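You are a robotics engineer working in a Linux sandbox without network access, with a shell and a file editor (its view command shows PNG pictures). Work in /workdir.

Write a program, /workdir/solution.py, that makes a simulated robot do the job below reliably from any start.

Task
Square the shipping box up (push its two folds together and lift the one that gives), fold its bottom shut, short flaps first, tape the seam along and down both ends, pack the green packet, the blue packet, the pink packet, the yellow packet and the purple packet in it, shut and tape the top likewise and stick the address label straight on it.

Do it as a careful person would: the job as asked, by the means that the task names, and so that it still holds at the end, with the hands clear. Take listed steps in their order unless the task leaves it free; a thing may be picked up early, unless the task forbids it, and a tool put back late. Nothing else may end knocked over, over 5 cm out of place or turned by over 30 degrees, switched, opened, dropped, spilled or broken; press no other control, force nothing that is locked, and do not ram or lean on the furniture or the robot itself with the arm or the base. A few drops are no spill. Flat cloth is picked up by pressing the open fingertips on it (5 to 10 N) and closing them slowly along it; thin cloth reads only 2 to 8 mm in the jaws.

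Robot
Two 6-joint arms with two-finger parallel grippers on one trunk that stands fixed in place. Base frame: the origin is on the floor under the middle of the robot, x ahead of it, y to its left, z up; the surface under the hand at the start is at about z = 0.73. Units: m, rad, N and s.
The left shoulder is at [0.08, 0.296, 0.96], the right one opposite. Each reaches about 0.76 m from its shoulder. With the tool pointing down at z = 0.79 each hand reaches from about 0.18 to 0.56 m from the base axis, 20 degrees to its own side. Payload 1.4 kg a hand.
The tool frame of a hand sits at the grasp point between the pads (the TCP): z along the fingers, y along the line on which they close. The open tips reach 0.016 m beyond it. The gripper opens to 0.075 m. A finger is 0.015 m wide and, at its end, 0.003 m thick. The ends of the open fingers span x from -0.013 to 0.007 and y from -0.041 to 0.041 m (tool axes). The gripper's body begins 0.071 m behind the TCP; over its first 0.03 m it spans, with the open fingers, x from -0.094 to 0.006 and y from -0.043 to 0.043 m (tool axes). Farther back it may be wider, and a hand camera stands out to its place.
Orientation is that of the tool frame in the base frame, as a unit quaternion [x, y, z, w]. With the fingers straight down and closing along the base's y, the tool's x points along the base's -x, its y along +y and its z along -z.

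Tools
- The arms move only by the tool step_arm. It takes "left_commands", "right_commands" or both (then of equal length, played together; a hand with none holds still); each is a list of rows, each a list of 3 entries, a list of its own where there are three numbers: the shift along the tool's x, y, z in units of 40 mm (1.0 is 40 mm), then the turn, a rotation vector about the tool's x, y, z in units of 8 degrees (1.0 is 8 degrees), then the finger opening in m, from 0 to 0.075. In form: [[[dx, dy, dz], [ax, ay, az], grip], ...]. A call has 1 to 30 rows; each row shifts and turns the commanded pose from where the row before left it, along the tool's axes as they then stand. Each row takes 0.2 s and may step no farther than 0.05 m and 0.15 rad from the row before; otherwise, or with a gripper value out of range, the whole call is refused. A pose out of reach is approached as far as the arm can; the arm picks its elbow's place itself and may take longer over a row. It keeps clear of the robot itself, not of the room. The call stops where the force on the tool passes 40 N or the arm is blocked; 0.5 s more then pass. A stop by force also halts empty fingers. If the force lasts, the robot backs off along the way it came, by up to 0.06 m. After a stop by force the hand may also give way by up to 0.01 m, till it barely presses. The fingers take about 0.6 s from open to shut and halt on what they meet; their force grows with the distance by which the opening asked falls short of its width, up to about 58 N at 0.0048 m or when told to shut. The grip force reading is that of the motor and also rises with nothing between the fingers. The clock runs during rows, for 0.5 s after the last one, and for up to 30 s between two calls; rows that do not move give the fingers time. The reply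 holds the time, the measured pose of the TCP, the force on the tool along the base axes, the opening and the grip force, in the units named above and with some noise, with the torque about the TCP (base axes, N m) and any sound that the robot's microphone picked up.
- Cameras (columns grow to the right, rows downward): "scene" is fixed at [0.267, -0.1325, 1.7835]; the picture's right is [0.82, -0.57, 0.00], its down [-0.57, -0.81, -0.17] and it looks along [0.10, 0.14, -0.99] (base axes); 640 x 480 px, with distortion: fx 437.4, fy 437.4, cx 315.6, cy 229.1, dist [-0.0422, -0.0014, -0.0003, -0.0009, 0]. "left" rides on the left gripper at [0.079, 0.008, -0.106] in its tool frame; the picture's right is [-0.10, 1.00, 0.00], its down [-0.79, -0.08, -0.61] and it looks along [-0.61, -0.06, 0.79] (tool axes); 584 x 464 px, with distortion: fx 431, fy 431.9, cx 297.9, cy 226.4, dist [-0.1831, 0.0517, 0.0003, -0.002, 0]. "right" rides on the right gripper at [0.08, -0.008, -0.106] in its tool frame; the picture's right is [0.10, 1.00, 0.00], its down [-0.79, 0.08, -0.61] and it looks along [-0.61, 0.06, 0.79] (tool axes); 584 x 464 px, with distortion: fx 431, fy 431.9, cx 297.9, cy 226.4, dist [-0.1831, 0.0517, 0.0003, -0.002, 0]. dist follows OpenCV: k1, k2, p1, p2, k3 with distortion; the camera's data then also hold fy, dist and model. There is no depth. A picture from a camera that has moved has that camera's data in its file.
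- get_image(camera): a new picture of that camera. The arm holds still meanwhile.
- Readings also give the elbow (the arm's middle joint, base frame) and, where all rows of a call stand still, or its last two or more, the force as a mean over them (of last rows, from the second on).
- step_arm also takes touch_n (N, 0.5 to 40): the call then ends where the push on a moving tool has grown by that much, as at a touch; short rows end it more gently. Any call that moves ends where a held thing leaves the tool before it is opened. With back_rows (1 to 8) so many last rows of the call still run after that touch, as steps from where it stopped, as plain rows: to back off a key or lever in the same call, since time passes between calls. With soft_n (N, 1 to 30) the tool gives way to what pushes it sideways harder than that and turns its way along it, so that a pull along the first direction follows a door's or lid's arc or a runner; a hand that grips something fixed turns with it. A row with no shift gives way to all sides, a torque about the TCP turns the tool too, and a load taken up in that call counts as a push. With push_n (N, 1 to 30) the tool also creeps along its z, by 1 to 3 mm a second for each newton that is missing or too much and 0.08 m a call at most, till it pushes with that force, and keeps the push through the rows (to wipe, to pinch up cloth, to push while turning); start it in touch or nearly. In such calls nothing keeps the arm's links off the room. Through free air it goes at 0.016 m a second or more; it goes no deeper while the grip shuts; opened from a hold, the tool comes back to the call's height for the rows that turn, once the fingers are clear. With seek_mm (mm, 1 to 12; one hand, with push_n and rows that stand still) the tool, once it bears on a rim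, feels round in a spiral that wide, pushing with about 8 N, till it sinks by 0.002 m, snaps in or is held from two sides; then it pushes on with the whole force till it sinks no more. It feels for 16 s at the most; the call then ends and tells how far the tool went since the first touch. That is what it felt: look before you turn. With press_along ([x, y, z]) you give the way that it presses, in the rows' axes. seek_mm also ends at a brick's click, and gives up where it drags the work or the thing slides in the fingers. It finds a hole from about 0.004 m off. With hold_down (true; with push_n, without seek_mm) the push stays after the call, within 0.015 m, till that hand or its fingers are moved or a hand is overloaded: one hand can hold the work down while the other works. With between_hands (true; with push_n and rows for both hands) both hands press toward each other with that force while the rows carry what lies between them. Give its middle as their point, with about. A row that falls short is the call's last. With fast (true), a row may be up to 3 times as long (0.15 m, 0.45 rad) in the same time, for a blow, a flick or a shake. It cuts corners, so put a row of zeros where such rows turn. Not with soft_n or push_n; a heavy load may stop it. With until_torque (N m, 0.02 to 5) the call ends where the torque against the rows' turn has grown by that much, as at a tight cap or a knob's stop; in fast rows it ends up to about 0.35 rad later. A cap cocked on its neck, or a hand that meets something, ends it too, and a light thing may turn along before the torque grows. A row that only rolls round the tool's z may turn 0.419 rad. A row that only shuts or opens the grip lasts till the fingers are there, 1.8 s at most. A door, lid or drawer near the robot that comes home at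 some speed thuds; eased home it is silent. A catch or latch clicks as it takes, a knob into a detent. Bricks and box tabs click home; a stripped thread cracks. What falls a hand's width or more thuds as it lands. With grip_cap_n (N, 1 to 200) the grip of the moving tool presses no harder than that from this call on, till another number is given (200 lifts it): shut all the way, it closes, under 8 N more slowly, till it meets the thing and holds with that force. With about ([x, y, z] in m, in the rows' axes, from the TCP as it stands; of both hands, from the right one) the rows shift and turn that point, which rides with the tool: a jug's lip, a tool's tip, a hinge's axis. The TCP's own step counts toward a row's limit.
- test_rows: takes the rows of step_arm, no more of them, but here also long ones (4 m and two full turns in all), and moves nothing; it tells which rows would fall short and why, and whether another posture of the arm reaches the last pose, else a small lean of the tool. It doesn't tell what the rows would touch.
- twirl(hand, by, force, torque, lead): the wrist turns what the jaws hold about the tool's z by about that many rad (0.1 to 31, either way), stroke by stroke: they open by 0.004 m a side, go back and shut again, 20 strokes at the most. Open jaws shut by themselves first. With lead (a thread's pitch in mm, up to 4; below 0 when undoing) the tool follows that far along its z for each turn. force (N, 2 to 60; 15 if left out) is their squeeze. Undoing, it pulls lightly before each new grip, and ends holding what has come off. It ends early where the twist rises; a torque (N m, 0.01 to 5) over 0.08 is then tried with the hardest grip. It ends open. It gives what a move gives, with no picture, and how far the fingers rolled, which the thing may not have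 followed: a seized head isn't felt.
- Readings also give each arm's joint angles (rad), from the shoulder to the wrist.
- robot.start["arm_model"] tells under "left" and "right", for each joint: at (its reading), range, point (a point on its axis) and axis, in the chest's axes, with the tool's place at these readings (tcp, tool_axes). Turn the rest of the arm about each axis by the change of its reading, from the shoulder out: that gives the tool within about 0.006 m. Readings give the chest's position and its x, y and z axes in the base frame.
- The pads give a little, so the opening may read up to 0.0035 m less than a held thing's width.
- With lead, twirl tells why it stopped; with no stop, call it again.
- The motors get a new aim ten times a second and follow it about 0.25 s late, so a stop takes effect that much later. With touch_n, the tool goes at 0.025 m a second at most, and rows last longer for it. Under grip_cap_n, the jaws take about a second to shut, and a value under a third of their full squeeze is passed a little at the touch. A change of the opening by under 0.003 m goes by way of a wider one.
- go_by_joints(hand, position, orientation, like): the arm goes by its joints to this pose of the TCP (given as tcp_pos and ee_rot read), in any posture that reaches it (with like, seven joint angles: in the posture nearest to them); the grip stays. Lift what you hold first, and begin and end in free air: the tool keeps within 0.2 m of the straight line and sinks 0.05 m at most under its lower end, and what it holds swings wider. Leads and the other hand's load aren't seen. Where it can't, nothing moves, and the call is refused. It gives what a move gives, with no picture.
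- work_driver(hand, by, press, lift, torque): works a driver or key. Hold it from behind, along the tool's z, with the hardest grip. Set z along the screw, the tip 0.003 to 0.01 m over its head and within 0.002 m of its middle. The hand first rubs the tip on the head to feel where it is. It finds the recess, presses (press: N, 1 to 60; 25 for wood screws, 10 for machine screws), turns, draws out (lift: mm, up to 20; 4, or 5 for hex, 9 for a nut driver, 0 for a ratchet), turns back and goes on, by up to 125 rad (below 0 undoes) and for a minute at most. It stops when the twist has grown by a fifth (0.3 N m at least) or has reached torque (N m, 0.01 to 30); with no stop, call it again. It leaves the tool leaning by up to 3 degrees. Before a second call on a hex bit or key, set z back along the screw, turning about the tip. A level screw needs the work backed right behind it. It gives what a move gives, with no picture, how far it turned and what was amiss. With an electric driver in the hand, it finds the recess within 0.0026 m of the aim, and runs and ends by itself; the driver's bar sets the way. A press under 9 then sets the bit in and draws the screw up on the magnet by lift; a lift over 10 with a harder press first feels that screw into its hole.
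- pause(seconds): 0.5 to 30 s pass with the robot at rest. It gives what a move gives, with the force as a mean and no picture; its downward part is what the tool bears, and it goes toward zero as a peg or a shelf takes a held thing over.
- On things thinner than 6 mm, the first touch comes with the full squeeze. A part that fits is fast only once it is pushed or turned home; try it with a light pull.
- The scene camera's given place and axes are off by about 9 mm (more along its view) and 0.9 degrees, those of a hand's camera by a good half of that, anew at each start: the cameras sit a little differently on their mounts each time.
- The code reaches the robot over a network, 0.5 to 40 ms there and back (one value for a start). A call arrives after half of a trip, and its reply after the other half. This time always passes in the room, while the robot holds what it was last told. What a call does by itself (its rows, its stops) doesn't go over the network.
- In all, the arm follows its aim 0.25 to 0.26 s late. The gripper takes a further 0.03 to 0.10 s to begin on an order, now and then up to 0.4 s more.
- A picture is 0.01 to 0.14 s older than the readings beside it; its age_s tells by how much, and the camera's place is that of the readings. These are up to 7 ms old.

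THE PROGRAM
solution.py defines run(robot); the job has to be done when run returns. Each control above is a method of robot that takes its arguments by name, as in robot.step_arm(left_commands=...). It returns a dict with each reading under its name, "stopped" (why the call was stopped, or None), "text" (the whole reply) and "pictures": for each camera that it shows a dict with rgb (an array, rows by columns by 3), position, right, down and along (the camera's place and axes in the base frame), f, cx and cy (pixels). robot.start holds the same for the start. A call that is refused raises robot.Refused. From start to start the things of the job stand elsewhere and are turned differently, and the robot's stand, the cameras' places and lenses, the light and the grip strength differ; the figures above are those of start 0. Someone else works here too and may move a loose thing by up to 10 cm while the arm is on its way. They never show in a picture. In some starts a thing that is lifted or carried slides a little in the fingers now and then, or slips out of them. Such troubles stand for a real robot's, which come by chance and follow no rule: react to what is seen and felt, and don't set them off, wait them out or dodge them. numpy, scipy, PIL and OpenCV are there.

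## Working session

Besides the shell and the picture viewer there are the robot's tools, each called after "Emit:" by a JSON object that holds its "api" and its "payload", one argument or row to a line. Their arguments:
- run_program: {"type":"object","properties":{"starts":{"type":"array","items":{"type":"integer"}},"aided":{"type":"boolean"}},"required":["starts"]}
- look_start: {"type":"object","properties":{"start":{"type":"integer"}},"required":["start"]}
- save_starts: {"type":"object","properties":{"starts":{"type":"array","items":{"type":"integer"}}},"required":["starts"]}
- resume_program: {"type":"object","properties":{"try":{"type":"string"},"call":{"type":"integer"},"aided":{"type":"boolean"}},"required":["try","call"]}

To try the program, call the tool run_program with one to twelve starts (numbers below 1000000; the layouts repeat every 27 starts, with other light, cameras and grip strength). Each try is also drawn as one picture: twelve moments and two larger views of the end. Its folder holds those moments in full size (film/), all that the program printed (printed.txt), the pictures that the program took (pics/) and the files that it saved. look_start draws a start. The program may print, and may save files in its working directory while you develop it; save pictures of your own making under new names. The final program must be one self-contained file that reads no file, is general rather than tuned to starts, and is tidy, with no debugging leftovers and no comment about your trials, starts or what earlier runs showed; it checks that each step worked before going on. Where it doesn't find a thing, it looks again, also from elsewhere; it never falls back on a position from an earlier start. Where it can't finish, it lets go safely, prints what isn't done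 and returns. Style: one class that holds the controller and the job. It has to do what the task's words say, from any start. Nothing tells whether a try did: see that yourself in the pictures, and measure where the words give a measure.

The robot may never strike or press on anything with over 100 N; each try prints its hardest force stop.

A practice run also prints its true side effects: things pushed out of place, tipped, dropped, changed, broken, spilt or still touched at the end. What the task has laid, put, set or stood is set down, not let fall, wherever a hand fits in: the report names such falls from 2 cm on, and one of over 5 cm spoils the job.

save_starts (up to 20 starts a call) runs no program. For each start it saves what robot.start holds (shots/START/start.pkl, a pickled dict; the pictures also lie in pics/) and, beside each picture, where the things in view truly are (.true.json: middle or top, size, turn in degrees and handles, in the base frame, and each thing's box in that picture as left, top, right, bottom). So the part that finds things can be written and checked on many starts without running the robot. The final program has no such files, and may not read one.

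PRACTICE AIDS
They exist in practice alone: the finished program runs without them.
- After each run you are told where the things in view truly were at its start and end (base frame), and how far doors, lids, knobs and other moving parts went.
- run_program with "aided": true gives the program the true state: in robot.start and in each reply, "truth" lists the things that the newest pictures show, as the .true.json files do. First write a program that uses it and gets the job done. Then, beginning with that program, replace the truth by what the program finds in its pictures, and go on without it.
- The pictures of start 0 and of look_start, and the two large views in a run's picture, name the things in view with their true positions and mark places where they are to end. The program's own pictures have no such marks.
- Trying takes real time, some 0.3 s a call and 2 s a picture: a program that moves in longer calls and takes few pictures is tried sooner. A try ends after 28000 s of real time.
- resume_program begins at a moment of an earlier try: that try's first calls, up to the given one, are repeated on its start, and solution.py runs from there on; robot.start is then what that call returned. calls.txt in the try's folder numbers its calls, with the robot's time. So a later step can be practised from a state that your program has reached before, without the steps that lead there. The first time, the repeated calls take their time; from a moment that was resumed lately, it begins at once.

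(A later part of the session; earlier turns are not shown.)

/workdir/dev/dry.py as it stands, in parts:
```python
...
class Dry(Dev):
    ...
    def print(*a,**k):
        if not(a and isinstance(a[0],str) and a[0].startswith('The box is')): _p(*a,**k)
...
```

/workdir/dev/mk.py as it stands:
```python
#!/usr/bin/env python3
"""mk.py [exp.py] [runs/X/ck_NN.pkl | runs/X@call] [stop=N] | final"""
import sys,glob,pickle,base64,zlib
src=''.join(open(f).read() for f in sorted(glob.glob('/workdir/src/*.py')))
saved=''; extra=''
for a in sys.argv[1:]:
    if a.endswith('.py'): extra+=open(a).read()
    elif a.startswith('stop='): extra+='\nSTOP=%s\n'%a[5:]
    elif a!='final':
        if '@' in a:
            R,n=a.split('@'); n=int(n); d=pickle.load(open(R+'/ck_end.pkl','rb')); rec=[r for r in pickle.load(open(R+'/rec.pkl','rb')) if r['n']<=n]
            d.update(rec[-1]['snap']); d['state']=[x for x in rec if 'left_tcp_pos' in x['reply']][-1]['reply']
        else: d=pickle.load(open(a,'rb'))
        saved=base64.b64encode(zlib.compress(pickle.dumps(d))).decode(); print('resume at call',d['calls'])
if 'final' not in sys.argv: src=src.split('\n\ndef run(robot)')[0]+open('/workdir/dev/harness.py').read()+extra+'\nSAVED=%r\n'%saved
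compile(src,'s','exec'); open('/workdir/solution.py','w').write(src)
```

```bash
cd /workdir; sed -n 60,175p src/65_tape.py; cat src/80_job.py
```

```text
        self.sounds = []
        self.move(speed, left=[self.roller_way(*place) for place in places])
        return self.sounds

    def cut_tape(self, tail):
        """Tilt the blade into the tape till it snaps; the jolt may stop the arm. Returns what was heard."""
        heard = []
        for tilt in (CUT_TILT, CUT_TILT + 5, CUT_TILT + 10):
            with suppress(Setback):
                self.roll_tape(0.04, (END, -tail, tilt, 90, 2.0))
            heard += self.sounds
            if "snap" in heard:
                return heard
        raise Setback("the tape isn't cut")

    def start_tape(self, tail):
        """Roll the tape up the near wall and round its edge. Returns what was heard on the wall and on the top."""
        self.move(0.08, left=[self.tape_route()[0], self.roller_way(-END - 0.014, 0.025 - tail, 0, -90)])
        near = self.roll_tape(0.03, (-END - 0.014, -tail, 0, -90), (-END, -tail, 0, -90),
                              *[(-END, -tail, 0, -90, WALL_PRESS)] * 4,
                              (-END, -0.017, 0, -90, WALL_PRESS))
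        wall = self.roller()[0] + ROLLER_RADIUS
        top = self.roll_tape(0.05, (wall, -0.017, 0, -90), (wall - 0.002, 0.014, 0, -90), (wall + 0.014, 0.002, 0))
        return near, top + self.roll_tape(0.04, (wall + 0.014, 0, 0), (wall + 0.014, 0, 0, 0, TOP_PRESS))

    def change_hold(self, hold):
        """Take the right hand off the seam and on to another hold. As it lets up, its wrist turns away from the gun."""
        tips, tool = self.tips("right"), self.target("right")[1]
        tool = about(Z, 10) @ tool @ about(Y, -7)
        self.move(0.12, right=[touch(tips, tool), touch(tips + Z * 0.02, tool), hold.route[0],
                               self.bear_down("right", hold.route[1], HOLD_PRESS)])

    def tape_seam(self):
        """Roll the tape up the near wall, along the seam and down the far wall, and cut it. The right hand holds the box.

        Under pressure the roller would jump at the box's edges and leave gaps, so it is lifted round them.
        """
        self.travel("left", self.posture("left", *self.tape_route()[0][:2]), speed=0.15)
        self.sight_gun(0.0)
        self.check(self.find_veer() > 0.15, "the gun has slid in the jaws")
        tail, hold = TAILS[self.upper_end()], self.plan_hold()
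        try:
            near, top = self.start_tape(tail)
        except Halted:  # the robot finds the gun too near the hand that holds the flaps
            self.hold_down = None
            raise
        self.check(self.roller()[2] > -0.005, "the roller didn't get onto the box")
        with suppress(Halted):  # the robot may stop the gun short of its other arm
            self.roll_tape(0.05, (-0.06, 0, 0, 0, TOP_PRESS))
        top += self.sounds
        self.check("rip" in top, "the tape doesn't take")
        self.springy, self.hold_down = False, None
        self.resync()
        self.sight_gun(0.007)
        with suppress(Halted):
            self.roll_tape(0.05, (self.roller()[0] + 0.003, 0, 0, 0, TOP_PRESS))
        top, level = top + self.sounds, self.roller()[2] - ROLLER_RADIUS
        self.change_hold(hold)
        top += self.roll_tape(0.05, (0, 0, -10, 0, TOP_PRESS), (0.06, 0, -25, 0, TOP_PRESS), (0.085, 0, LAST_TILT, 0, TOP_PRESS))
        last = END - 0.012 - (self.roller()[0] - 0.085)
        top += self.roll_tape(0.03, (last, 0, LAST_TILT, 0, TOP_PRESS))
        far = self.roll_tape(0.05, (last, level, LAST_TILT), (END + 0.018, level, LAST_TILT),
                             (END + 0.004, level - 0.014, LAST_TILT, 90))
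        far += self.roll_tape(0.04, (END, level - 0.014, LAST_TILT, 90), (END, level - 0.014, LAST_TILT, 90, WALL_PRESS))
        self.check(self.roller()[2] < level + 0.005, "the roller didn't get over the far edge")
        far += self.roll_tape(0.03, (END, -tail, LAST_TILT, 90, WALL_PRESS))
        cut = self.cut_tape(tail)
        self.move(0.08, left=self.tape_route()[-2:])
        self.move(0.12, right=hold.route[::-1])
        self.check("rip" in near and "rip" in far + cut and top.count("rip") >= 6 and "snap" not in top + far,
                   "the tape has a gap")
        self.check(self.sight_gun(0.007) < 0.02, "the tape has run off the seam")

    def ready_gun(self):
        self.stow_gun(self.box.centre[1] + 0.32)
        self.check(self.ready_grasp().score > 0.2, "the gun doesn't lie ready")

    def find_veer(self):
        """Let the gun veer as far as its reach needs. Returns the room that it then has."""
        rooms = {}
        for self.veer in (0, 3, 6, 9):
            rooms[self.veer] = min(self.tape_room(), 0.8)
        self.veer = max(rooms, key=rooms.get)
        return rooms[self.veer]

    def aim_tape(self):
        """See where the box has got to under the hand that holds it, and that the gun can follow its seam."""
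        views = self.peek("left", self.seam()[0] + Z * 0.005, 0.3)
        self.check(self.follow("box", views + [self.look("scene")], 0.0)[0] > 0.25, "the box isn't in sight")
        if self.find_veer() < 0.3:
            self.hold_down = None
            raise Setback("the seam is out of the gun's reach")

    def seal(self):
        """Shut the long flaps of the upper end over the short ones and tape them."""
        if not self.hold_down:
            self.veer = 0
            self.fold_short()
            choices = self.bring_box([0.3, 0.03, 15], [0.47, 0.22, 50], ((0.37, 0.06, 29), (0.425, 0.08, 32))[self.upper_end()],
                                     lambda: min(self.tape_room(), self.label_room() if self.upper_end() else np.inf),
                                     lambda: dict(self.plan_long(), hold=self.plan_hold()))
            self.ready_gun()
            self.fold_long({hand: choices[hand] for hand in ("right", "left")})
        self.aim_tape()
        self.ready_gun()
        self.take_gun(self.ready_grasp())
        self.tape_seam()

    # ---------------------------------------------------------------- the job

    def recover(self, keep_hold=False):
        """Take the strain off the arms, draw them back and clear them. The right hand may keep its hold on the flaps."""
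        if not keep_hold or self.hold_down and np.linalg.norm(self.pose("right")[0] - self.hold_down.place) > 0.03:
            self.hold_down = None
        openings = {hand: 0.0 if self.holding[hand] else np.clip(self.state[hand + "_finger_gap"] + 0.008, 0.02, OPEN)
                    for hand in self.free_hands()}
        with suppress(Setback):
            self.send({hand: [(self.joints(hand), gap, np.zeros(6))] * 5 for hand, gap in openings.items()}, grip_cap_n=200)
        for hand, name in self.holding.items():
            if name in self.things and self.state[hand + "_finger_gap"] < 0.01:
                self.lose(hand)
        for hand in self.free_hands():
            if np.abs(self.goal[hand] - self.parking[hand]).max() > 0.1:
                with suppress(Setback):
                    self.back_off(hand)
        if self.springy and not self.hold_down:
            self.box, self.springy = self.with_flaps(LONG, SPRUNG), False
        self.clear_hands()

    def clear_hands(self):
        """Put down what the hands hold, and park them."""
        for hand in sorted(HANDS, key=lambda hand: self.holding[hand] is not None):
            if self.holding[hand] == "gun":
                self.lay_gun(*self.things["gun"])
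            elif self.holding[hand] in PACKETS:
                self.set_down(hand, self.way_back, 0.03)
            self.park(hand)

    def attempt(self, title, step):
        """Carry out a step; after a setback, recover and try it again. Returns whether it worked."""
        for count in range(TRIES):
            self.least_room = -0.05 * count
            try:
                if count:
                    self.recover(keep_hold=count != 4)
                step()
                return True
            except Exception as trouble:
                print("%s: %s" % (title, trouble))
        with suppress(Exception):
            self.recover()
        return False

    def work(self):
        steps = [("finding the things", self.get_bearings),
                 ("squaring the box", self.stand_on_top),
                 ("sealing the bottom", self.seal),
                 ("laying the tape gun down", self.clear_hands),
                 ("turning the box over", self.turn_over),
                 *(("packing the " + NAMES[name], partial(self.pack, name)) for name in PACKETS),
                 ("sealing the top", self.seal),
                 ("laying the tape gun down", self.clear_hands),
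                 ("sticking the label", self.label_box)]
        while steps and self.attempt(*steps[0]):
            del steps[0]
        if self.gun_home and not self.attempt("putting the gun back", self.return_gun):
            steps.append(("putting the gun back", None))
        self.attempt("clearing the hands", self.park)
        print("Not done: " + ", ".join(title for title, _ in steps) if steps else "The box is packed, taped and labelled.")


def run(robot):
    BoxPacker(robot).work()
```

```bash
cd /workdir; python3 dev/wrap.py; python3 dev/mk.py final; wc -l solution.py; awk 'length>130' solution.py | wc -l; python3 -m pyflakes solution.py 2>&1 | head; grep -n "open(\|pickle\|truth\|SAVED\|STOP" solution.py | head; timeout 100 python3 dev/dry.py 0 stop=1 2>&1 | tail -8
```

```text
2581 solution.py
0
python3.13: No module named pyflakes
1440:    def pop_open(self, ways, height):
1469:        elif not self.pop_open(ways, height):
 0 step 1 0s cpu 0 low: 
```

```bash
cd /workdir; grep -n "parking\|PARK" solution.py; sed -n '/def get_bearings/,/^    def /p' solution.py; timeout 40 python3 dev/dry.py 1 stop=2 2>&1 | tail -5
```

```text
32:PARK = np.array([-0.45, -0.5, 1.9, 1.1, 1.57, 0.0])
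247:        self.parking = {hand: self.find_parking(hand) for hand in HANDS}
950:        self.swing(**self.parking)
956:            self.swing(**{hand: self.parking[hand]})
1343:    def find_parking(self, hand):
1349:            balls = self.body(hand, PARK - np.eye(6)[0] * turned)
1352:        return PARK - np.eye(6)[0] * min((0.0, 0.35, 0.7, 1.05), key=lambda turned: max(hidden(turned), 0.1) + 0.15 * turned)
1357:            self.travel(hand, self.parking[hand])
2463:        self.travel("right", self.parking["right"], speed=0.15)
2531:            if np.abs(self.goal[hand] - self.parking[hand]).max() > 0.1:
    def get_bearings(self):
        """Calibrate the arms and the cameras, and find the box, the table's edge and the things on it."""
        self.fixed, self.box, self.things = list(FIXED), None, {}
        views, points = self.calibrate()
        self.grey = {name: self.table_grey([view for view in views if view["name"] == name]) for name in self.lens}
        rot, shift = self.level(views)
        self.shift_frame(rot, shift, views)
        self.fixed.append(self.find_leaflet(points @ rot.T + shift))
        for name in ("label", "gun", *PACKETS):
            self.things[name] = self.discover(name, views)
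        self.gun_home, self.edge = self.things["gun"], self.find_table_edge(views[0])
        self.rim = min(centre[1] for centre, _ in self.things.values()) - 0.02
        furniture = np.array([self.edge - 0.23, 0.77, 0.5]), UPRIGHT, np.array([0.2, 0.3, 0.47])  # beside the robot
        self.fixed.append(furniture)

    def discover(self, name, views):
 1 step 2 97s cpu 10 low: 
```

Emit:
{"api": "run_program", "payload": {
  "starts": [223,224,225,226,227,228,229,230,231,232]
}}

```text
start 223: the program ran to its end; ended at 799 s after 301 calls; force stops 0; side effects: none; picture: runs/068_start223/film.png
truly, at the start (base frame, m): shipping box middle [0.285, 0.19, 0.732], turned -83.0 degrees; green packet middle [0.548, 0.239, 0.746], turned -90.0 degrees; shipping box inside top [0.24, 0.185, 0.818], turned -83.0 degrees; blue packet middle [0.507, 0.136, 0.745], turned 25.0 degrees; pink packet middle [0.536, 0.002, 0.742], turned -68.0 degrees; yellow packet middle [0.542, -0.089, 0.744], turned 175.0 degrees; purple packet middle [0.22, -0.175, 0.742], turned -158.0 degrees; address label middle [0.372, -0.186, 0.805], turned -72.0 degrees; shipping box back wall middle [0.305, 0.022, 0.742], turned to 178.0 degrees (shut 90.0, open 0.0); shipping box back bottom flap middle [0.212, 0.01, 0.742], turned to 0.0 degrees (shut 90.0, open 0.0); shipping box left top flap middle [0.369, 0.236, 0.739], turned to 0.0 degrees (shut 90.0, open 0.0); shipping box left wall middle [0.28, 0.225, 0.739], turned to 2.0 degrees (shut 90.0, open 0.0); shipping box front top flap middle [0.378, 0.202, 0.732], turned to 0.0 degrees (shut 90.0, open 0.0); shipping box back top flap middle [0.398, 0.033, 0.742], turned to 0.0 degrees (shut 90.0, open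 0.0); label feeder middle [0.397, -0.178, 0.767], turned -72.0 degrees; shipping box left bottom flap middle [0.191, 0.214, 0.739], turned to 0.0 degrees (shut 90.0, open 0.0)
truly, at the end (base frame, m): shipping box middle [0.345, 0.138, 0.865], turned -70.0 degrees; green packet middle [0.549, 0.239, 0.746], turned -90.0 degrees; shipping box inside top [0.417, 0.164, 0.924], turned -70.0 degrees; blue packet middle [0.532, 0.129, 0.745], turned 29.0 degrees; pink packet middle [0.536, 0.002, 0.742], turned -68.0 degrees; yellow packet middle [0.542, -0.089, 0.744], turned 175.0 degrees; purple packet middle [0.22, -0.175, 0.742], turned -158.0 degrees; address label middle [0.372, -0.186, 0.805], turned -72.0 degrees; shipping box left bottom flap middle [0.374, 0.249, 0.968], turned to 1.0 degrees (shut 90.0, open 0.0); shipping box left wall middle [0.389, 0.255, 0.88], turned to 71.5 degrees (shut 90.0, open 0.0); shipping box front bottom flap middle [0.329, 0.132, 0.957], turned to 0.6 degrees (shut 90.0, open 0.0); shipping box left top flap middle [0.404, 0.261, 0.791], turned to -0.0 degrees (shut 90.0, open 0.0); shipping box back bottom flap middle [0.499, 0.137, 0.987], turned to 0.0 degrees (shut 90.0, open 0.0); label feeder middle [0.397, -0.178, 0.767], turned -72.0 degrees; shipping box back wall middle [0.515, 0.143, 0.895], turned to 108.5 degrees (shut 90.0, open 0.0); shipping box front top flap middle [0.36, 0.144, 0.772], turned to -0.3 degrees (shut 90.0, open 0.0)
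truly, parts that move: shipping box back wall turns from 90 (shut) to 0 (open) degrees: 178 at the start, 45 to 178 on the way, 108.5 at the end; shipping box back bottom flap turns from 90 (shut) to 0 (open) degrees: 0 at the start, 0 to 0 on the way, 0 at the end; shipping box left top flap turns from 90 (shut) to 0 (open) degrees: 0 at the start, 0 to 0 on the way, -0 at the end; shipping box left wall turns from 90 (shut) to 0 (open) degrees: 2 at the start, 2 to 135 on the way, 71.5 at the end; shipping box front top flap turns from 90 (shut) to 0 (open) degrees: 0 at the start, -0.3 to 1.8 on the way, -0.3 at the end; shipping box back top flap turns from 90 (shut) to 0 (open) degrees: 0 at the start, -0.4 to 1.8 on the way, 0.9 at the end; shipping box left bottom flap turns from 90 (shut) to 0 (open) degrees: 0 at the start, 0 to 12 on the way, 1 at the end; shipping box front bottom flap turns from 90 (shut) to 0 (open) degrees: 0 at the start, -1 to 3.8 on the way, 0.6 at the end
squaring the box: the right arm can't get there
squaring the box: there is no room to get at the box
squaring the box: the box isn't in sight
squaring the box: the box isn't in sight
squaring the box: the box isn't in sight
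squaring the box: the box isn't in sight
squaring the box: the box isn't in sight
Not done: squaring the box, sealing the bottom, laying the tape gun down, turning the box over, packing the green packet, packing the blue packet, packing the pink packet, packing the yellow packet, packing the purple packet, sealing the top, laying the tape gun down, sticking the label

start 224: the program ran to its end; ended at 1085 s after 447 calls; force stops 0; side effects: none; picture: runs/068_start224/film.png
truly, at the start (base frame, m): shipping box middle [0.415, 0.185, 0.732], turned -90.0 degrees; green packet middle [0.61, 0.27, 0.746], turned -87.0 degrees; shipping box inside top [0.37, 0.185, 0.818], turned -90.0 degrees; blue packet middle [0.61, 0.15, 0.745], turned -92.0 degrees; pink packet middle [0.61, -0.036, 0.742], turned 109.0 degrees; yellow packet middle [0.642, -0.129, 0.744], turned -35.0 degrees; purple packet middle [0.383, -0.235, 0.742], turned -109.0 degrees; address label middle [0.48, -0.2, 0.805], turned -90.0 degrees; shipping box left bottom flap middle [0.325, 0.22, 0.739], turned to 0.0 degrees (shut 90.0, open 0.0); shipping box front bottom flap middle [0.321, 0.185, 0.732], turned to 0.0 degrees (shut 90.0, open 0.0); shipping box left wall middle [0.415, 0.22, 0.739], turned to 2.0 degrees (shut 90.0, open 0.0); red rag middle [0.505, -0.638, 0.747]; shipping box left top flap middle [0.505, 0.22, 0.739], turned to 0.0 degrees (shut 90.0, open 0.0); shipping box front top flap middle [0.509, 0.185, 0.732], turned to 0.0 degrees (shut 90.0, open 0.0); shipping box back bottom flap middle [0.321, 0.015, 0.742], turned to 0.0 degrees (shut 90.0, open 0.0); shipping box back wall middle [0.415, 0.015, 0.742], turned to 178.0 degrees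 (shut 90.0, open 0.0)
truly, at the end (base frame, m): shipping box middle [0.381, 0.173, 0.782], turned 33.0 degrees; address label middle [0.398, 0.128, 0.835], turned -57.0 degrees; shipping box front top flap middle [0.404, 0.136, 0.833], turned to 90.2 degrees (shut 90.0, open 0.0); red tape gun middle [0.467, 0.409, 0.759], turned 11.0 degrees; shipping box right top flap middle [0.496, 0.142, 0.829], turned to 90.6 degrees (shut 90.0, open 0.0); shipping box left top flap middle [0.362, 0.059, 0.829], turned to 90.0 degrees (shut 90.0, open 0.0); label feeder middle [0.506, -0.2, 0.767], turned -90.0 degrees; shipping box back top flap middle [0.455, 0.065, 0.833], turned to 90.1 degrees (shut 90.0, open 0.0); shipping box right wall middle [0.532, 0.166, 0.782], turned to 88.5 degrees (shut 90.0, open 0.0)
truly, parts that move: shipping box left bottom flap turns from 90 (shut) to 0 (open) degrees: 0 at the start, 0 to 152.6 on the way, 89.8 at the end; shipping box front bottom flap turns from 90 (shut) to 0 (open) degrees: 0 at the start, -1.5 to 90.4 on the way, 90.1 at the end; shipping box left wall turns from 90 (shut) to 0 (open) degrees: 2 at the start, 2 to 135 on the way, 88.5 at the end; shipping box left top flap turns from 90 (shut) to 0 (open) degrees: 0 at the start, 0 to 148.4 on the way, 90 at the end; shipping box front top flap turns from 90 (shut) to 0 (open) degrees: 0 at the start, -0.4 to 90.3 on the way, 90.2 at the end; shipping box back bottom flap turns from 90 (shut) to 0 (open) degrees: 0 at the start, -1.5 to 90.3 on the way, 90 at the end; shipping box back wall turns from 90 (shut) to 0 (open) degrees: 178 at the start, 45 to 178 on the way, 91.5 at the end; shipping box back top flap turns from 90 (shut) to 0 (open) degrees: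 0 at the start, -0.4 to 90.3 on the way, 90.1 at the end
packing the pink packet: not where it was: yellow
The box is packed, taped and labelled.

start 225: the program ran to its end; ended at 1074 s after 444 calls; force stops 0; side effects: none; picture: runs/068_start225/film.png
truly, at the start (base frame, m): shipping box middle [0.415, 0.185, 0.732], turned -90.0 degrees; green packet middle [0.61, 0.27, 0.746], turned -87.0 degrees; shipping box inside top [0.37, 0.185, 0.818], turned -90.0 degrees; blue packet middle [0.61, 0.15, 0.745], turned -92.0 degrees; pink packet middle [0.654, 0.033, 0.742], turned -7.0 degrees; yellow packet middle [0.651, -0.132, 0.744], turned -78.0 degrees; purple packet middle [0.391, -0.2, 0.742], turned 75.0 degrees; address label middle [0.48, -0.2, 0.805], turned -90.0 degrees; shipping box left bottom flap middle [0.325, 0.22, 0.739], turned to 0.0 degrees (shut 90.0, open 0.0); shipping box front bottom flap middle [0.321, 0.185, 0.732], turned to 0.0 degrees (shut 90.0, open 0.0); shipping box left wall middle [0.415, 0.22, 0.739], turned to 2.0 degrees (shut 90.0, open 0.0); shipping box left top flap middle [0.505, 0.22, 0.739], turned to 0.0 degrees (shut 90.0, open 0.0); shipping box front top flap middle [0.509, 0.185, 0.732], turned to 0.0 degrees (shut 90.0, open 0.0); shipping box back bottom flap middle [0.321, 0.015, 0.742], turned to 0.0 degrees (shut 90.0, open 0.0); shipping box back wall middle [0.415, 0.015, 0.742], turned to 178.0 degrees (shut 90.0, open 0.0); red rag middle [0.505, -0.638, 0.747]
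truly, at the end (base frame, m): shipping box middle [0.373, 0.203, 0.782], turned 34.0 degrees; address label middle [0.39, 0.158, 0.835], turned -56.0 degrees; shipping box front top flap middle [0.397, 0.168, 0.833], turned to 90.3 degrees (shut 90.0, open 0.0); red tape gun middle [0.481, 0.41, 0.759], turned 11.0 degrees; shipping box right top flap middle [0.484, 0.175, 0.828], turned to 91.7 degrees (shut 90.0, open 0.0); shipping box left top flap middle [0.354, 0.085, 0.829], turned to 90.6 degrees (shut 90.0, open 0.0); shipping box back top flap middle [0.441, 0.092, 0.833], turned to 90.1 degrees (shut 90.0, open 0.0); shipping box right wall middle [0.52, 0.198, 0.782], turned to 91.5 degrees (shut 90.0, open 0.0); label feeder middle [0.506, -0.2, 0.767], turned -90.0 degrees; shipping box left wall middle [0.318, 0.062, 0.782], turned to 91.5 degrees (shut 90.0, open 0.0)
truly, parts that move: shipping box left bottom flap turns from 90 (shut) to 0 (open) degrees: 0 at the start, 0 to 152.7 on the way, 89.7 at the end; shipping box front bottom flap turns from 90 (shut) to 0 (open) degrees: 0 at the start, -0.1 to 90.3 on the way, 90 at the end; shipping box left wall turns from 90 (shut) to 0 (open) degrees: 2 at the start, 2 to 135 on the way, 91.5 at the end; shipping box left top flap turns from 90 (shut) to 0 (open) degrees: 0 at the start, 0 to 149.3 on the way, 90.6 at the end; shipping box front top flap turns from 90 (shut) to 0 (open) degrees: 0 at the start, 0 to 90.3 on the way, 90.3 at the end; shipping box back bottom flap turns from 90 (shut) to 0 (open) degrees: 0 at the start, 0 to 90.4 on the way, 90 at the end; shipping box back wall turns from 90 (shut) to 0 (open) degrees: 178 at the start, 45 to 178 on the way, 88.5 at the end; shipping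 box back top flap turns from 90 (shut) to 0 (open) degrees: 0 at the start, -1.6 to 90.3 on the way, 90.1 at the end
The box is packed, taped and labelled.

start 226: the program ran to its end; ended at 2148 s after 713 calls; force stops 0; side effects: none; picture: runs/068_start226/film.png
truly, at the start (base frame, m): shipping box middle [0.448, 0.154, 0.732], turned -89.0 degrees; green packet middle [0.727, 0.265, 0.746], turned 171.0 degrees; shipping box inside top [0.403, 0.153, 0.818], turned -89.0 degrees; blue packet middle [0.646, 0.144, 0.745], turned 86.0 degrees; pink packet middle [0.761, -0.198, 0.742], turned 50.0 degrees; yellow packet middle [0.658, -0.012, 0.744], turned -122.0 degrees; purple packet middle [0.479, -0.19, 0.742], turned -159.0 degrees; address label middle [0.579, -0.197, 0.805], turned -87.0 degrees; shipping box left bottom flap middle [0.357, 0.187, 0.739], turned to 0.0 degrees (shut 90.0, open 0.0); shipping box front bottom flap middle [0.354, 0.152, 0.732], turned to 0.0 degrees (shut 90.0, open 0.0); shipping box left wall middle [0.447, 0.189, 0.739], turned to 2.0 degrees (shut 90.0, open 0.0); shipping box left top flap middle [0.537, 0.19, 0.739], turned to 0.0 degrees (shut 90.0, open 0.0); shipping box front top flap middle [0.542, 0.155, 0.732], turned to 0.0 degrees (shut 90.0, open 0.0); shipping box back bottom flap middle [0.357, -0.018, 0.742], turned to 0.0 degrees (shut 90.0, open 0.0); shipping box back wall middle [0.451, -0.016, 0.742], turned to 178.0 degrees (shut 90.0, open 0.0); shipping box right bottom flap middle [0.362, -0.053, 0.735], turned to -0.0 degrees (shut 90.0, open 0.0)
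truly, at the end (base frame, m): shipping box middle [0.316, 0.157, 0.782], turned 71.0 degrees; green packet middle [0.343, 0.151, 0.751], turned 71.0 degrees; blue packet middle [0.454, 0.111, 0.751], turned 71.0 degrees; pink packet middle [0.396, 0.124, 0.747], turned -110.0 degrees; yellow packet middle [0.372, 0.133, 0.78], turned -21.0 degrees; purple packet middle [0.426, -0.269, 0.742], turned -120.0 degrees; address label middle [0.471, -0.206, 0.805], turned -11.0 degrees; shipping box right top flap middle [0.436, 0.241, 0.872], turned to 1.2 degrees (shut 90.0, open 0.0); small tub middle [0.14, 0.648, 1.0], turned 90.0 degrees; shipping box front top flap middle [0.316, 0.157, 0.876], turned to 0.4 degrees (shut 90.0, open 0.0); shipping box right wall middle [0.437, 0.242, 0.783], turned to 91.5 degrees (shut 90.0, open 0.0); shipping box back top flap middle [0.478, 0.097, 0.876], turned to 1.0 degrees (shut 90.0, open 0.0); shipping box right bottom flap middle [0.422, 0.202, 0.736], turned to 89.7 degrees (shut 90.0, open 0.0); red tape gun middle [0.523, 0.45, 0.759], turned 6.0 degrees; shipping box front bottom flap middle [0.357, 0.143, 0.732], turned to 89.9 degrees (shut 90.0, open 0.0); shipping box left top flap middle [0.358, 0.012, 0.872], turned to 0.3 degrees (shut 90.0, open 0.0)
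truly, parts that move: shipping box left bottom flap turns from 90 (shut) to 0 (open) degrees: 0 at the start, 0 to 153.6 on the way, 89.7 at the end; shipping box front bottom flap turns from 90 (shut) to 0 (open) degrees: 0 at the start, -0.2 to 90.3 on the way, 89.9 at the end; shipping box left wall turns from 90 (shut) to 0 (open) degrees: 2 at the start, 2 to 135 on the way, 91.5 at the end; shipping box left top flap turns from 90 (shut) to 0 (open) degrees: 0 at the start, -0.4 to 0.6 on the way, 0.3 at the end; shipping box front top flap turns from 90 (shut) to 0 (open) degrees: 0 at the start, -0.9 to 4.6 on the way, 0.4 at the end; shipping box back bottom flap turns from 90 (shut) to 0 (open) degrees: 0 at the start, 0 to 90.3 on the way, 89.9 at the end; shipping box back wall turns from 90 (shut) to 0 (open) degrees: 178 at the start, 45 to 178 on the way, 88.5 at the end; shipping box right bottom flap turns from 90 (shut) to 0 (open) degrees: -0 at the start, -0 to 143.6 on the way, 89.7 at the end
sealing the bottom: not where it was: box
sealing the bottom: not where it was: box
packing the green packet: the box doesn't get to its place
packing the green packet: the fingers have missed the green packet
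packing the pink packet: there is no room to get at the pink packet
packing the pink packet: there is no room to get at the pink packet
packing the pink packet: not where it was: pink
packing the pink packet: not where it was: pink
packing the purple packet: the purple packet is out of reach
packing the purple packet: not where it was: box
packing the purple packet: the purple packet is out of reach
packing the purple packet: the purple packet is out of reach
packing the purple packet: the purple packet is out of reach
packing the purple packet: the purple packet is out of reach
packing the purple packet: not where it was: box
Not done: packing the purple packet, sealing the top, laying the tape gun down, sticking the label

start 227: the program ran to its end; ended at 1078 s after 437 calls; force stops 0; side effects: none; picture: runs/068_start227/film.png
truly, at the start (base frame, m): shipping box middle [0.415, 0.185, 0.732], turned -90.0 degrees; green packet middle [0.61, 0.27, 0.746], turned -87.0 degrees; shipping box inside top [0.37, 0.185, 0.818], turned -90.0 degrees; blue packet middle [0.605, 0.171, 0.745], turned 12.0 degrees; pink packet middle [0.659, 0.053, 0.742], turned 68.0 degrees; yellow packet middle [0.38, -0.23, 0.744], turned 103.0 degrees; purple packet middle [0.277, -0.244, 0.742], turned -110.0 degrees; address label middle [0.48, -0.2, 0.805], turned -90.0 degrees; shipping box left bottom flap middle [0.325, 0.22, 0.739], turned to 0.0 degrees (shut 90.0, open 0.0); shipping box front bottom flap middle [0.321, 0.185, 0.732], turned to 0.0 degrees (shut 90.0, open 0.0); shipping box left wall middle [0.415, 0.22, 0.739], turned to 2.0 degrees (shut 90.0, open 0.0); shipping box right bottom flap middle [0.325, -0.02, 0.735],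 turned to -0.0 degrees (shut 90.0, open 0.0); shipping box back bottom flap middle [0.321, 0.015, 0.742], turned to 0.0 degrees (shut 90.0, open 0.0); shipping box back wall middle [0.415, 0.015, 0.742], turned to 178.0 degrees (shut 90.0, open 0.0); shipping box left top flap middle [0.505, 0.22, 0.739], turned to 0.0 degrees (shut 90.0, open 0.0); label feeder middle [0.506, -0.2, 0.767], turned -90.0 degrees
truly, at the end (base frame, m): shipping box middle [0.381, 0.174, 0.782], turned 33.0 degrees; address label middle [0.399, 0.129, 0.835], turned -55.0 degrees; tub's lid middle [0.04, 0.648, 1.048], turned 90.0 degrees; shipping box front top flap middle [0.404, 0.138, 0.833], turned to 90.2 degrees (shut 90.0, open 0.0); red tape gun middle [0.47, 0.408, 0.759], turned 11.0 degrees; shipping box right top flap middle [0.491, 0.144, 0.829], turned to 90.1 degrees (shut 90.0, open 0.0); shipping box left top flap middle [0.361, 0.056, 0.829], turned to 90.0 degrees (shut 90.0, open 0.0); label feeder middle [0.506, -0.2, 0.767], turned -90.0 degrees; shipping box back top flap middle [0.448, 0.062, 0.833], turned to 90.1 degrees (shut 90.0, open 0.0)
truly, parts that move: shipping box left bottom flap turns from 90 (shut) to 0 (open) degrees: 0 at the start, 0 to 152.2 on the way, 89.7 at the end; shipping box front bottom flap turns from 90 (shut) to 0 (open) degrees: 0 at the start, -0.5 to 90.3 on the way, 90 at the end; shipping box left wall turns from 90 (shut) to 0 (open) degrees: 2 at the start, 2 to 135 on the way, 91.5 at the end; shipping box right bottom flap turns from 90 (shut) to 0 (open) degrees: -0 at the start, -0 to 148 on the way, 89.7 at the end; shipping box back bottom flap turns from 90 (shut) to 0 (open) degrees: 0 at the start, 0 to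 90.3 on the way, 90 at the end; shipping box back wall turns from 90 (shut) to 0 (open) degrees: 178 at the start, 45 to 178 on the way, 88.5 at the end; shipping box left top flap turns from 90 (shut) to 0 (open) degrees: 0 at the start, 0 to 148.7 on the way, 90 at the end; shipping box front top flap turns from 90 (shut) to 0 (open) degrees: 0 at the start, -0.3 to 90.3 on the way, 90.2 at the end
The box is packed, taped and labelled.

start 228: the program ran to its end; ended at 1194 s after 481 calls; force stops 0; side effects: none; picture: runs/068_start228/film.png
truly, at the start (base frame, m): shipping box middle [0.465, 0.185, 0.732], turned -90.0 degrees; green packet middle [0.66, 0.27, 0.746], turned -87.0 degrees; shipping box inside top [0.42, 0.185, 0.818], turned -90.0 degrees; blue packet middle [0.66, 0.15, 0.745], turned -92.0 degrees; pink packet middle [0.657, 0.038, 0.742], turned -86.0 degrees; yellow packet middle [0.682, -0.055, 0.744], turned 171.0 degrees; purple packet middle [0.36, -0.159, 0.742], turned -142.0 degrees; address label middle [0.53, -0.2, 0.805], turned -90.0 degrees; shipping box left bottom flap middle [0.375, 0.22, 0.739], turned to 0.0 degrees (shut 90.0, open 0.0); shipping box front bottom flap middle [0.371, 0.185, 0.732], turned to 0.0 degrees (shut 90.0, open 0.0); shipping box left wall middle [0.465, 0.22, 0.739], turned to 2.0 degrees (shut 90.0, open 0.0); shipping box left top flap middle [0.555, 0.22, 0.739], turned to 0.0 degrees (shut 90.0, open 0.0); shipping box front top flap middle [0.559, 0.185, 0.732], turned to 0.0 degrees (shut 90.0, open 0.0); red tape gun middle [0.524, 0.409, 0.759], turned 10.0 degrees; shipping box back bottom flap middle [0.371, 0.015, 0.742], turned to 0.0 degrees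 (shut 90.0, open 0.0); shipping box back wall middle [0.465, 0.015, 0.742], turned to 178.0 degrees (shut 90.0, open 0.0)
truly, at the end (base frame, m): shipping box middle [0.368, 0.204, 0.782], turned 33.0 degrees; address label middle [0.392, 0.166, 0.835], turned -57.0 degrees; small tub middle [0.09, 0.648, 1.0], turned 90.0 degrees; shipping box front top flap middle [0.392, 0.168, 0.833], turned to 90.2 degrees (shut 90.0, open 0.0); shipping box right top flap middle [0.485, 0.175, 0.829], turned to 89.9 degrees (shut 90.0, open 0.0); shipping box left top flap middle [0.352, 0.092, 0.829], turned to 90.7 degrees (shut 90.0, open 0.0); red tape gun middle [0.517, 0.409, 0.759], turned 12.0 degrees; shipping box back top flap middle [0.445, 0.098, 0.833], turned to 90.1 degrees (shut 90.0, open 0.0); shipping box right wall middle [0.52, 0.2, 0.782], turned to 88.0 degrees (shut 90.0, open 0.0); shipping box left wall middle [0.316, 0.067, 0.782], turned to 88.0 degrees (shut 90.0, open 0.0)
truly, parts that move: shipping box left bottom flap turns from 90 (shut) to 0 (open) degrees: 0 at the start, 0 to 150.3 on the way, 89.7 at the end; shipping box front bottom flap turns from 90 (shut) to 0 (open) degrees: 0 at the start, -1.5 to 90.3 on the way, 90 at the end; shipping box left wall turns from 90 (shut) to 0 (open) degrees: 2 at the start, 2 to 135 on the way, 88 at the end; shipping box left top flap turns from 90 (shut) to 0 (open) degrees: 0 at the start, 0 to 149.5 on the way, 90.7 at the end; shipping box front top flap turns from 90 (shut) to 0 (open) degrees: 0 at the start, -0.1 to 90.3 on the way, 90.2 at the end; shipping box back bottom flap turns from 90 (shut) to 0 (open) degrees: 0 at the start, -1.5 to 90.3 on the way, 90 at the end; shipping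 box back wall turns from 90 (shut) to 0 (open) degrees: 178 at the start, 45 to 178 on the way, 92 at the end; shipping box back top flap turns from 90 (shut) to 0 (open) degrees: 0 at the start, -0.6 to 90.3 on the way, 90.1 at the end
packing the purple packet: the fingers have missed the purple packet
The box is packed, taped and labelled.

start 229: the program ran to its end; ended at 1124 s after 478 calls; force stops 0; side effects: none; picture: runs/068_start229/film.png
truly, at the start (base frame, m): shipping box middle [0.415, 0.285, 0.732], turned -90.0 degrees; green packet middle [0.61, 0.37, 0.746], turned -87.0 degrees; shipping box inside top [0.37, 0.285, 0.818], turned -90.0 degrees; blue packet middle [0.61, 0.25, 0.745], turned -92.0 degrees; pink packet middle [0.635, 0.131, 0.742], turned 154.0 degrees; yellow packet middle [0.625, 0.037, 0.744], turned -66.0 degrees; purple packet middle [0.335, -0.147, 0.742], turned 44.0 degrees; address label middle [0.48, -0.1, 0.805], turned -90.0 degrees; red rag middle [0.505, -0.538, 0.747]; shipping box left bottom flap middle [0.325, 0.32, 0.739], turned to 0.0 degrees (shut 90.0, open 0.0); shipping box front bottom flap middle [0.321, 0.285, 0.732], turned to 0.0 degrees (shut 90.0, open 0.0); shipping box left wall middle [0.415, 0.32, 0.739], turned to 2.0 degrees (shut 90.0, open 0.0); shipping box back bottom flap middle [0.321, 0.115, 0.742], turned to 0.0 degrees (shut 90.0, open 0.0); white rag tray middle [0.635, -0.535, 0.742], turned -90.0 degrees; shipping box back wall middle [0.415, 0.115, 0.742], turned to 178.0 degrees (shut 90.0, open 0.0); shipping box left top flap middle [0.505, 0.32, 0.739], turned to 0.0 degrees (shut 90.0, open 0.0)
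truly, at the end (base frame, m): shipping box middle [0.365, 0.227, 0.782], turned 36.0 degrees; address label middle [0.385, 0.185, 0.835], turned -54.0 degrees; shipping box front top flap middle [0.39, 0.193, 0.833], turned to 90.2 degrees (shut 90.0, open 0.0); shipping box right top flap middle [0.478, 0.204, 0.829], turned to 89.9 degrees (shut 90.0, open 0.0); shipping box left top flap middle [0.352, 0.109, 0.828], turned to 91.7 degrees (shut 90.0, open 0.0); red tape gun middle [0.471, 0.509, 0.759], turned 10.0 degrees; shipping box back top flap middle [0.44, 0.121, 0.833], turned to 90.1 degrees (shut 90.0, open 0.0); red rag middle [0.505, -0.538, 0.747]; shipping box right wall middle [0.513, 0.229, 0.782], turned to 90.7 degrees (shut 90.0, open 0.0); small tub middle [0.04, 0.748, 1.0], turned 90.0 degrees; shipping box left wall middle [0.317, 0.084, 0.782], turned to 90.7 degrees (shut 90.0, open 0.0)
truly, parts that move: shipping box left bottom flap turns from 90 (shut) to 0 (open) degrees: 0 at the start, 0 to 148.2 on the way, 89.7 at the end; shipping box front bottom flap turns from 90 (shut) to 0 (open) degrees: 0 at the start, -0.3 to 90.3 on the way, 90.1 at the end; shipping box left wall turns from 90 (shut) to 0 (open) degrees: 2 at the start, 2 to 135 on the way, 90.7 at the end; shipping box back bottom flap turns from 90 (shut) to 0 (open) degrees: 0 at the start, 0 to 90.3 on the way, 90 at the end; shipping box back wall turns from 90 (shut) to 0 (open) degrees: 178 at the start, 45 to 178 on the way, 89.3 at the end; shipping box left top flap turns from 90 (shut) to 0 (open) degrees: 0 at the start, 0 to 151.2 on the way, 91.7 at the end; shipping box front top flap turns from 90 (shut) to 0 (open) degrees: 0 at the start, -0.3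 to 90.3 on the way, 90.2 at the end; shipping box back top flap turns from 90 (shut) to 0 (open) degrees: 0 at the start, 0 to 90.3 on the way, 90.1 at the end
squaring the box: stopped in row 4 (right hand): the arm was blocked (hand on something outside); the commanded pose is now the measured one
The box is packed, taped and labelled.

start 230: the program ran to its end; ended at 1147 s after 466 calls; force stops 0; side effects: none; picture: runs/068_start230/film.png
truly, at the start (base frame, m): green packet middle [0.623, 0.262, 0.746], turned -87.0 degrees; shipping box inside top [0.311, 0.169, 0.818], turned -72.0 degrees; blue packet middle [0.589, 0.13, 0.745], turned -75.0 degrees; pink packet middle [0.64, -0.029, 0.742], turned 82.0 degrees; yellow packet middle [0.651, -0.133, 0.744], turned 69.0 degrees; purple packet middle [0.366, -0.186, 0.742], turned -109.0 degrees; address label middle [0.49, -0.17, 0.805], turned -102.0 degrees; shipping box left wall middle [0.343, 0.217, 0.739], turned to 2.0 degrees (shut 90.0, open 0.0); shipping box left bottom flap middle [0.257, 0.189, 0.739], turned to 0.0 degrees (shut 90.0, open 0.0); red rag middle [0.505, -0.638, 0.747]; shipping box front bottom flap middle [0.264, 0.154, 0.732], turned to 0.0 degrees (shut 90.0, open 0.0); shipping box left top flap middle [0.428, 0.244, 0.739], turned to 0.0 degrees (shut 90.0, open 0.0); shipping box front top flap middle [0.443, 0.212, 0.732], turned to 0.0 degrees (shut 90.0, open 0.0); shipping box back wall middle [0.406, 0.022, 0.742], turned to 178.0 degrees (shut 90.0, open 0.0); shipping box back bottom flap middle [0.317, -0.007, 0.742], turned to 0.0 degrees (shut 90.0, open 0.0); shipping box back top flap middle [0.495, 0.05, 0.742], turned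 to 0.0 degrees (shut 90.0, open 0.0)
truly, at the end (base frame, m): shipping box middle [0.358, 0.18, 0.782], turned 34.0 degrees; address label middle [0.381, 0.143, 0.835], turned -55.0 degrees; small tub middle [0.04, 0.648, 1.0], turned 90.0 degrees; shipping box front top flap middle [0.383, 0.145, 0.833], turned to 90.2 degrees (shut 90.0, open 0.0); red tape gun middle [0.465, 0.441, 0.759], turned 13.0 degrees; shipping box right top flap middle [0.474, 0.153, 0.828], turned to 91.2 degrees (shut 90.0, open 0.0); shipping box left top flap middle [0.343, 0.066, 0.828], turned to 91.5 degrees (shut 90.0, open 0.0)
truly, parts that move: shipping box left wall turns from 90 (shut) to 0 (open) degrees: 2 at the start, 2 to 135 on the way, 88.6 at the end; shipping box left bottom flap turns from 90 (shut) to 0 (open) degrees: 0 at the start, 0 to 149.4 on the way, 89.7 at the end; shipping box front bottom flap turns from 90 (shut) to 0 (open) degrees: 0 at the start, -1.4 to 90.3 on the way, 90 at the end; shipping box left top flap turns from 90 (shut) to 0 (open) degrees: 0 at the start, 0 to 151 on the way, 91.5 at the end; shipping box front top flap turns from 90 (shut) to 0 (open) degrees: 0 at the start, -0.4 to 90.4 on the way, 90.2 at the end; shipping box back wall turns from 90 (shut) to 0 (open) degrees: 178 at the start, 45 to 178 on the way, 91.4 at the end; shipping box back bottom flap turns from 90 (shut) to 0 (open) degrees: 0 at the start, -1.6 to 90.3 on the way, 90 at the end; shipping box back top flap turns from 90 (shut) to 0 (open) degrees: 0 at the start, -0.2 to 90.3 on the way, 90.1 at the end
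The box is packed, taped and labelled.

start 231: the program ran to its end; ended at 1161 s after 475 calls; force stops 0; side effects: none; picture: runs/068_start231/film.png
truly, at the start (base frame, m): shipping box middle [0.42, 0.202, 0.732], turned -99.0 degrees; green packet middle [0.635, 0.268, 0.746], turned 25.0 degrees; shipping box inside top [0.376, 0.209, 0.818], turned -99.0 degrees; blue packet middle [0.629, 0.129, 0.745], turned 30.0 degrees; pink packet middle [0.591, 0.007, 0.742], turned 114.0 degrees; yellow packet middle [0.634, -0.102, 0.744], turned 44.0 degrees; purple packet middle [0.354, -0.127, 0.742], turned 68.0 degrees; address label middle [0.475, -0.186, 0.805], turned -85.0 degrees; shipping box left bottom flap middle [0.336, 0.25, 0.739], turned to 0.0 degrees (shut 90.0, open 0.0); shipping box front bottom flap middle [0.327, 0.216, 0.732], turned to 0.0 degrees (shut 90.0, open 0.0); shipping box left wall middle [0.425, 0.237, 0.739], turned to 2.0 degrees (shut 90.0, open 0.0); shipping box left top flap middle [0.514, 0.224, 0.739], turned to 0.0 degrees (shut 90.0, open 0.0); shipping box front top flap middle [0.513, 0.188, 0.732], turned to 0.0 degrees (shut 90.0, open 0.0); red tape gun middle [0.457, 0.44, 0.759], turned 0.0 degrees; red rag middle [0.505, -0.638, 0.747]; shipping box back bottom flap middle [0.302, 0.048, 0.742], turned to 0.0 degrees (shut 90.0, open 0.0)
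truly, at the end (base frame, m): shipping box middle [0.375, 0.158, 0.782], turned 30.0 degrees; address label middle [0.395, 0.112, 0.835], turned -60.0 degrees; small tub middle [0.04, 0.648, 1.0], turned 90.0 degrees; red tape gun middle [0.453, 0.44, 0.759], turned 0.0 degrees; shipping box front top flap middle [0.396, 0.121, 0.833], turned to 90.3 degrees (shut 90.0, open 0.0); shipping box right top flap middle [0.49, 0.123, 0.828], turned to 92.0 degrees (shut 90.0, open 0.0); shipping box left top flap middle [0.352, 0.046, 0.828], turned to 91.1 degrees (shut 90.0, open 0.0)
truly, parts that move: shipping box left bottom flap turns from 90 (shut) to 0 (open) degrees: 0 at the start, 0 to 150.4 on the way, 89.7 at the end; shipping box front bottom flap turns from 90 (shut) to 0 (open) degrees: 0 at the start, -1.5 to 90.3 on the way, 90 at the end; shipping box left wall turns from 90 (shut) to 0 (open) degrees: 2 at the start, 2 to 135 on the way, 88 at the end; shipping box left top flap turns from 90 (shut) to 0 (open) degrees: 0 at the start, 0 to 150.5 on the way, 91.1 at the end; shipping box front top flap turns from 90 (shut) to 0 (open) degrees: 0 at the start, -1.4 to 90.3 on the way, 90.3 at the end; shipping box back bottom flap turns from 90 (shut) to 0 (open) degrees: 0 at the start, -1.4 to 90.3 on the way, 90 at the end; shipping box back wall turns from 90 (shut) to 0 (open) degrees: 178 at the start, 45 to 178 on the way, 92 at the end; shipping box back top flap turns from 90 (shut) to 0 (open) degrees: 0 at the start, -1.2 to 90.3 on the way, 90.1 at the end
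squaring the box: not where it was: purple
sealing the bottom: not where it was: purple
packing the pink packet: the fingers have missed the pink packet
The box is packed, taped and labelled.

start 232: the program ran to its end; ended at 1075 s after 449 calls; force stops 0; side effects: none; picture: runs/068_start232/film.png
truly, at the start (base frame, m): shipping box middle [0.415, 0.235, 0.732], turned -90.0 degrees; green packet middle [0.61, 0.32, 0.746], turned -87.0 degrees; shipping box inside top [0.37, 0.235, 0.818], turned -90.0 degrees; blue packet middle [0.61, 0.2, 0.745], turned -92.0 degrees; pink packet middle [0.633, 0.083, 0.742], turned -59.0 degrees; yellow packet middle [0.649, -0.114, 0.744], turned -131.0 degrees; purple packet middle [0.293, -0.139, 0.742], turned 33.0 degrees; address label middle [0.48, -0.15, 0.805], turned -90.0 degrees; shipping box left bottom flap middle [0.325, 0.27, 0.739], turned to 0.0 degrees (shut 90.0, open 0.0); shipping box left wall middle [0.415, 0.27, 0.739], turned to 2.0 degrees (shut 90.0, open 0.0); shipping box front bottom flap middle [0.321, 0.235, 0.732], turned to 0.0 degrees (shut 90.0, open 0.0); shipping box left top flap middle [0.505, 0.27, 0.739], turned to 0.0 degrees (shut 90.0, open 0.0); red tape gun middle [0.474, 0.459, 0.759], turned 10.0 degrees; red rag middle [0.505, -0.588, 0.747]; shipping box front top flap middle [0.509, 0.235, 0.732], turned to 0.0 degrees (shut 90.0, open 0.0); shipping box back bottom flap middle [0.321, 0.065, 0.742], turned to 0.0 degrees (shut 90.0, open 0.0)
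truly, at the end (base frame, m): shipping box middle [0.359, 0.187, 0.782], turned 35.0 degrees; address label middle [0.384, 0.144, 0.835], turned -55.0 degrees; shipping box front top flap middle [0.383, 0.152, 0.833], turned to 90.2 degrees (shut 90.0, open 0.0); red tape gun middle [0.475, 0.457, 0.759], turned 11.0 degrees; shipping box right top flap middle [0.476, 0.162, 0.829], turned to 90.0 degrees (shut 90.0, open 0.0); shipping box left top flap middle [0.346, 0.074, 0.828], turned to 91.5 degrees (shut 90.0, open 0.0); red rag middle [0.505, -0.588, 0.747]; shipping box back top flap middle [0.438, 0.084, 0.833], turned to 90.1 degrees (shut 90.0, open 0.0); shipping box right wall middle [0.51, 0.188, 0.782], turned to 88.0 degrees (shut 90.0, open 0.0)
truly, parts that move: shipping box left bottom flap turns from 90 (shut) to 0 (open) degrees: 0 at the start, 0 to 149.8 on the way, 89.7 at the end; shipping box left wall turns from 90 (shut) to 0 (open) degrees: 2 at the start, 2 to 135 on the way, 88 at the end; shipping box front bottom flap turns from 90 (shut) to 0 (open) degrees: 0 at the start, -0.5 to 90.3 on the way, 90 at the end; shipping box left top flap turns from 90 (shut) to 0 (open) degrees: 0 at the start, 0 to 151.1 on the way, 91.5 at the end; shipping box front top flap turns from 90 (shut) to 0 (open) degrees: 0 at the start, -0.6 to 90.3 on the way, 90.2 at the end; shipping box back bottom flap turns from 90 (shut) to 0 (open) degrees: 0 at the start, 0 to 90.3 on the way, 90 at the end; shipping box back wall turns from 90 (shut) to 0 (open) degrees: 178 at the start, 45 to 178 on the way, 92 at the end; shipping box back top flap turns from 90 (shut) to 0 (open) degrees: 0 at the start, -1.8 to 90.3 on the way, 90.1 at the end
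The box is packed, taped and labelled.
```

```bash
cd /workdir; ls runs/068_start224/film | tail -5; python3 -c "
from PIL import Image
im=Image.open('runs/068_start224/film.png'); print(im.size)
"
```

```text
07_874s.png
08_993s.png
09_1017s.png
10_1066s.png
11_1085s.png
(1280, 1000)
```

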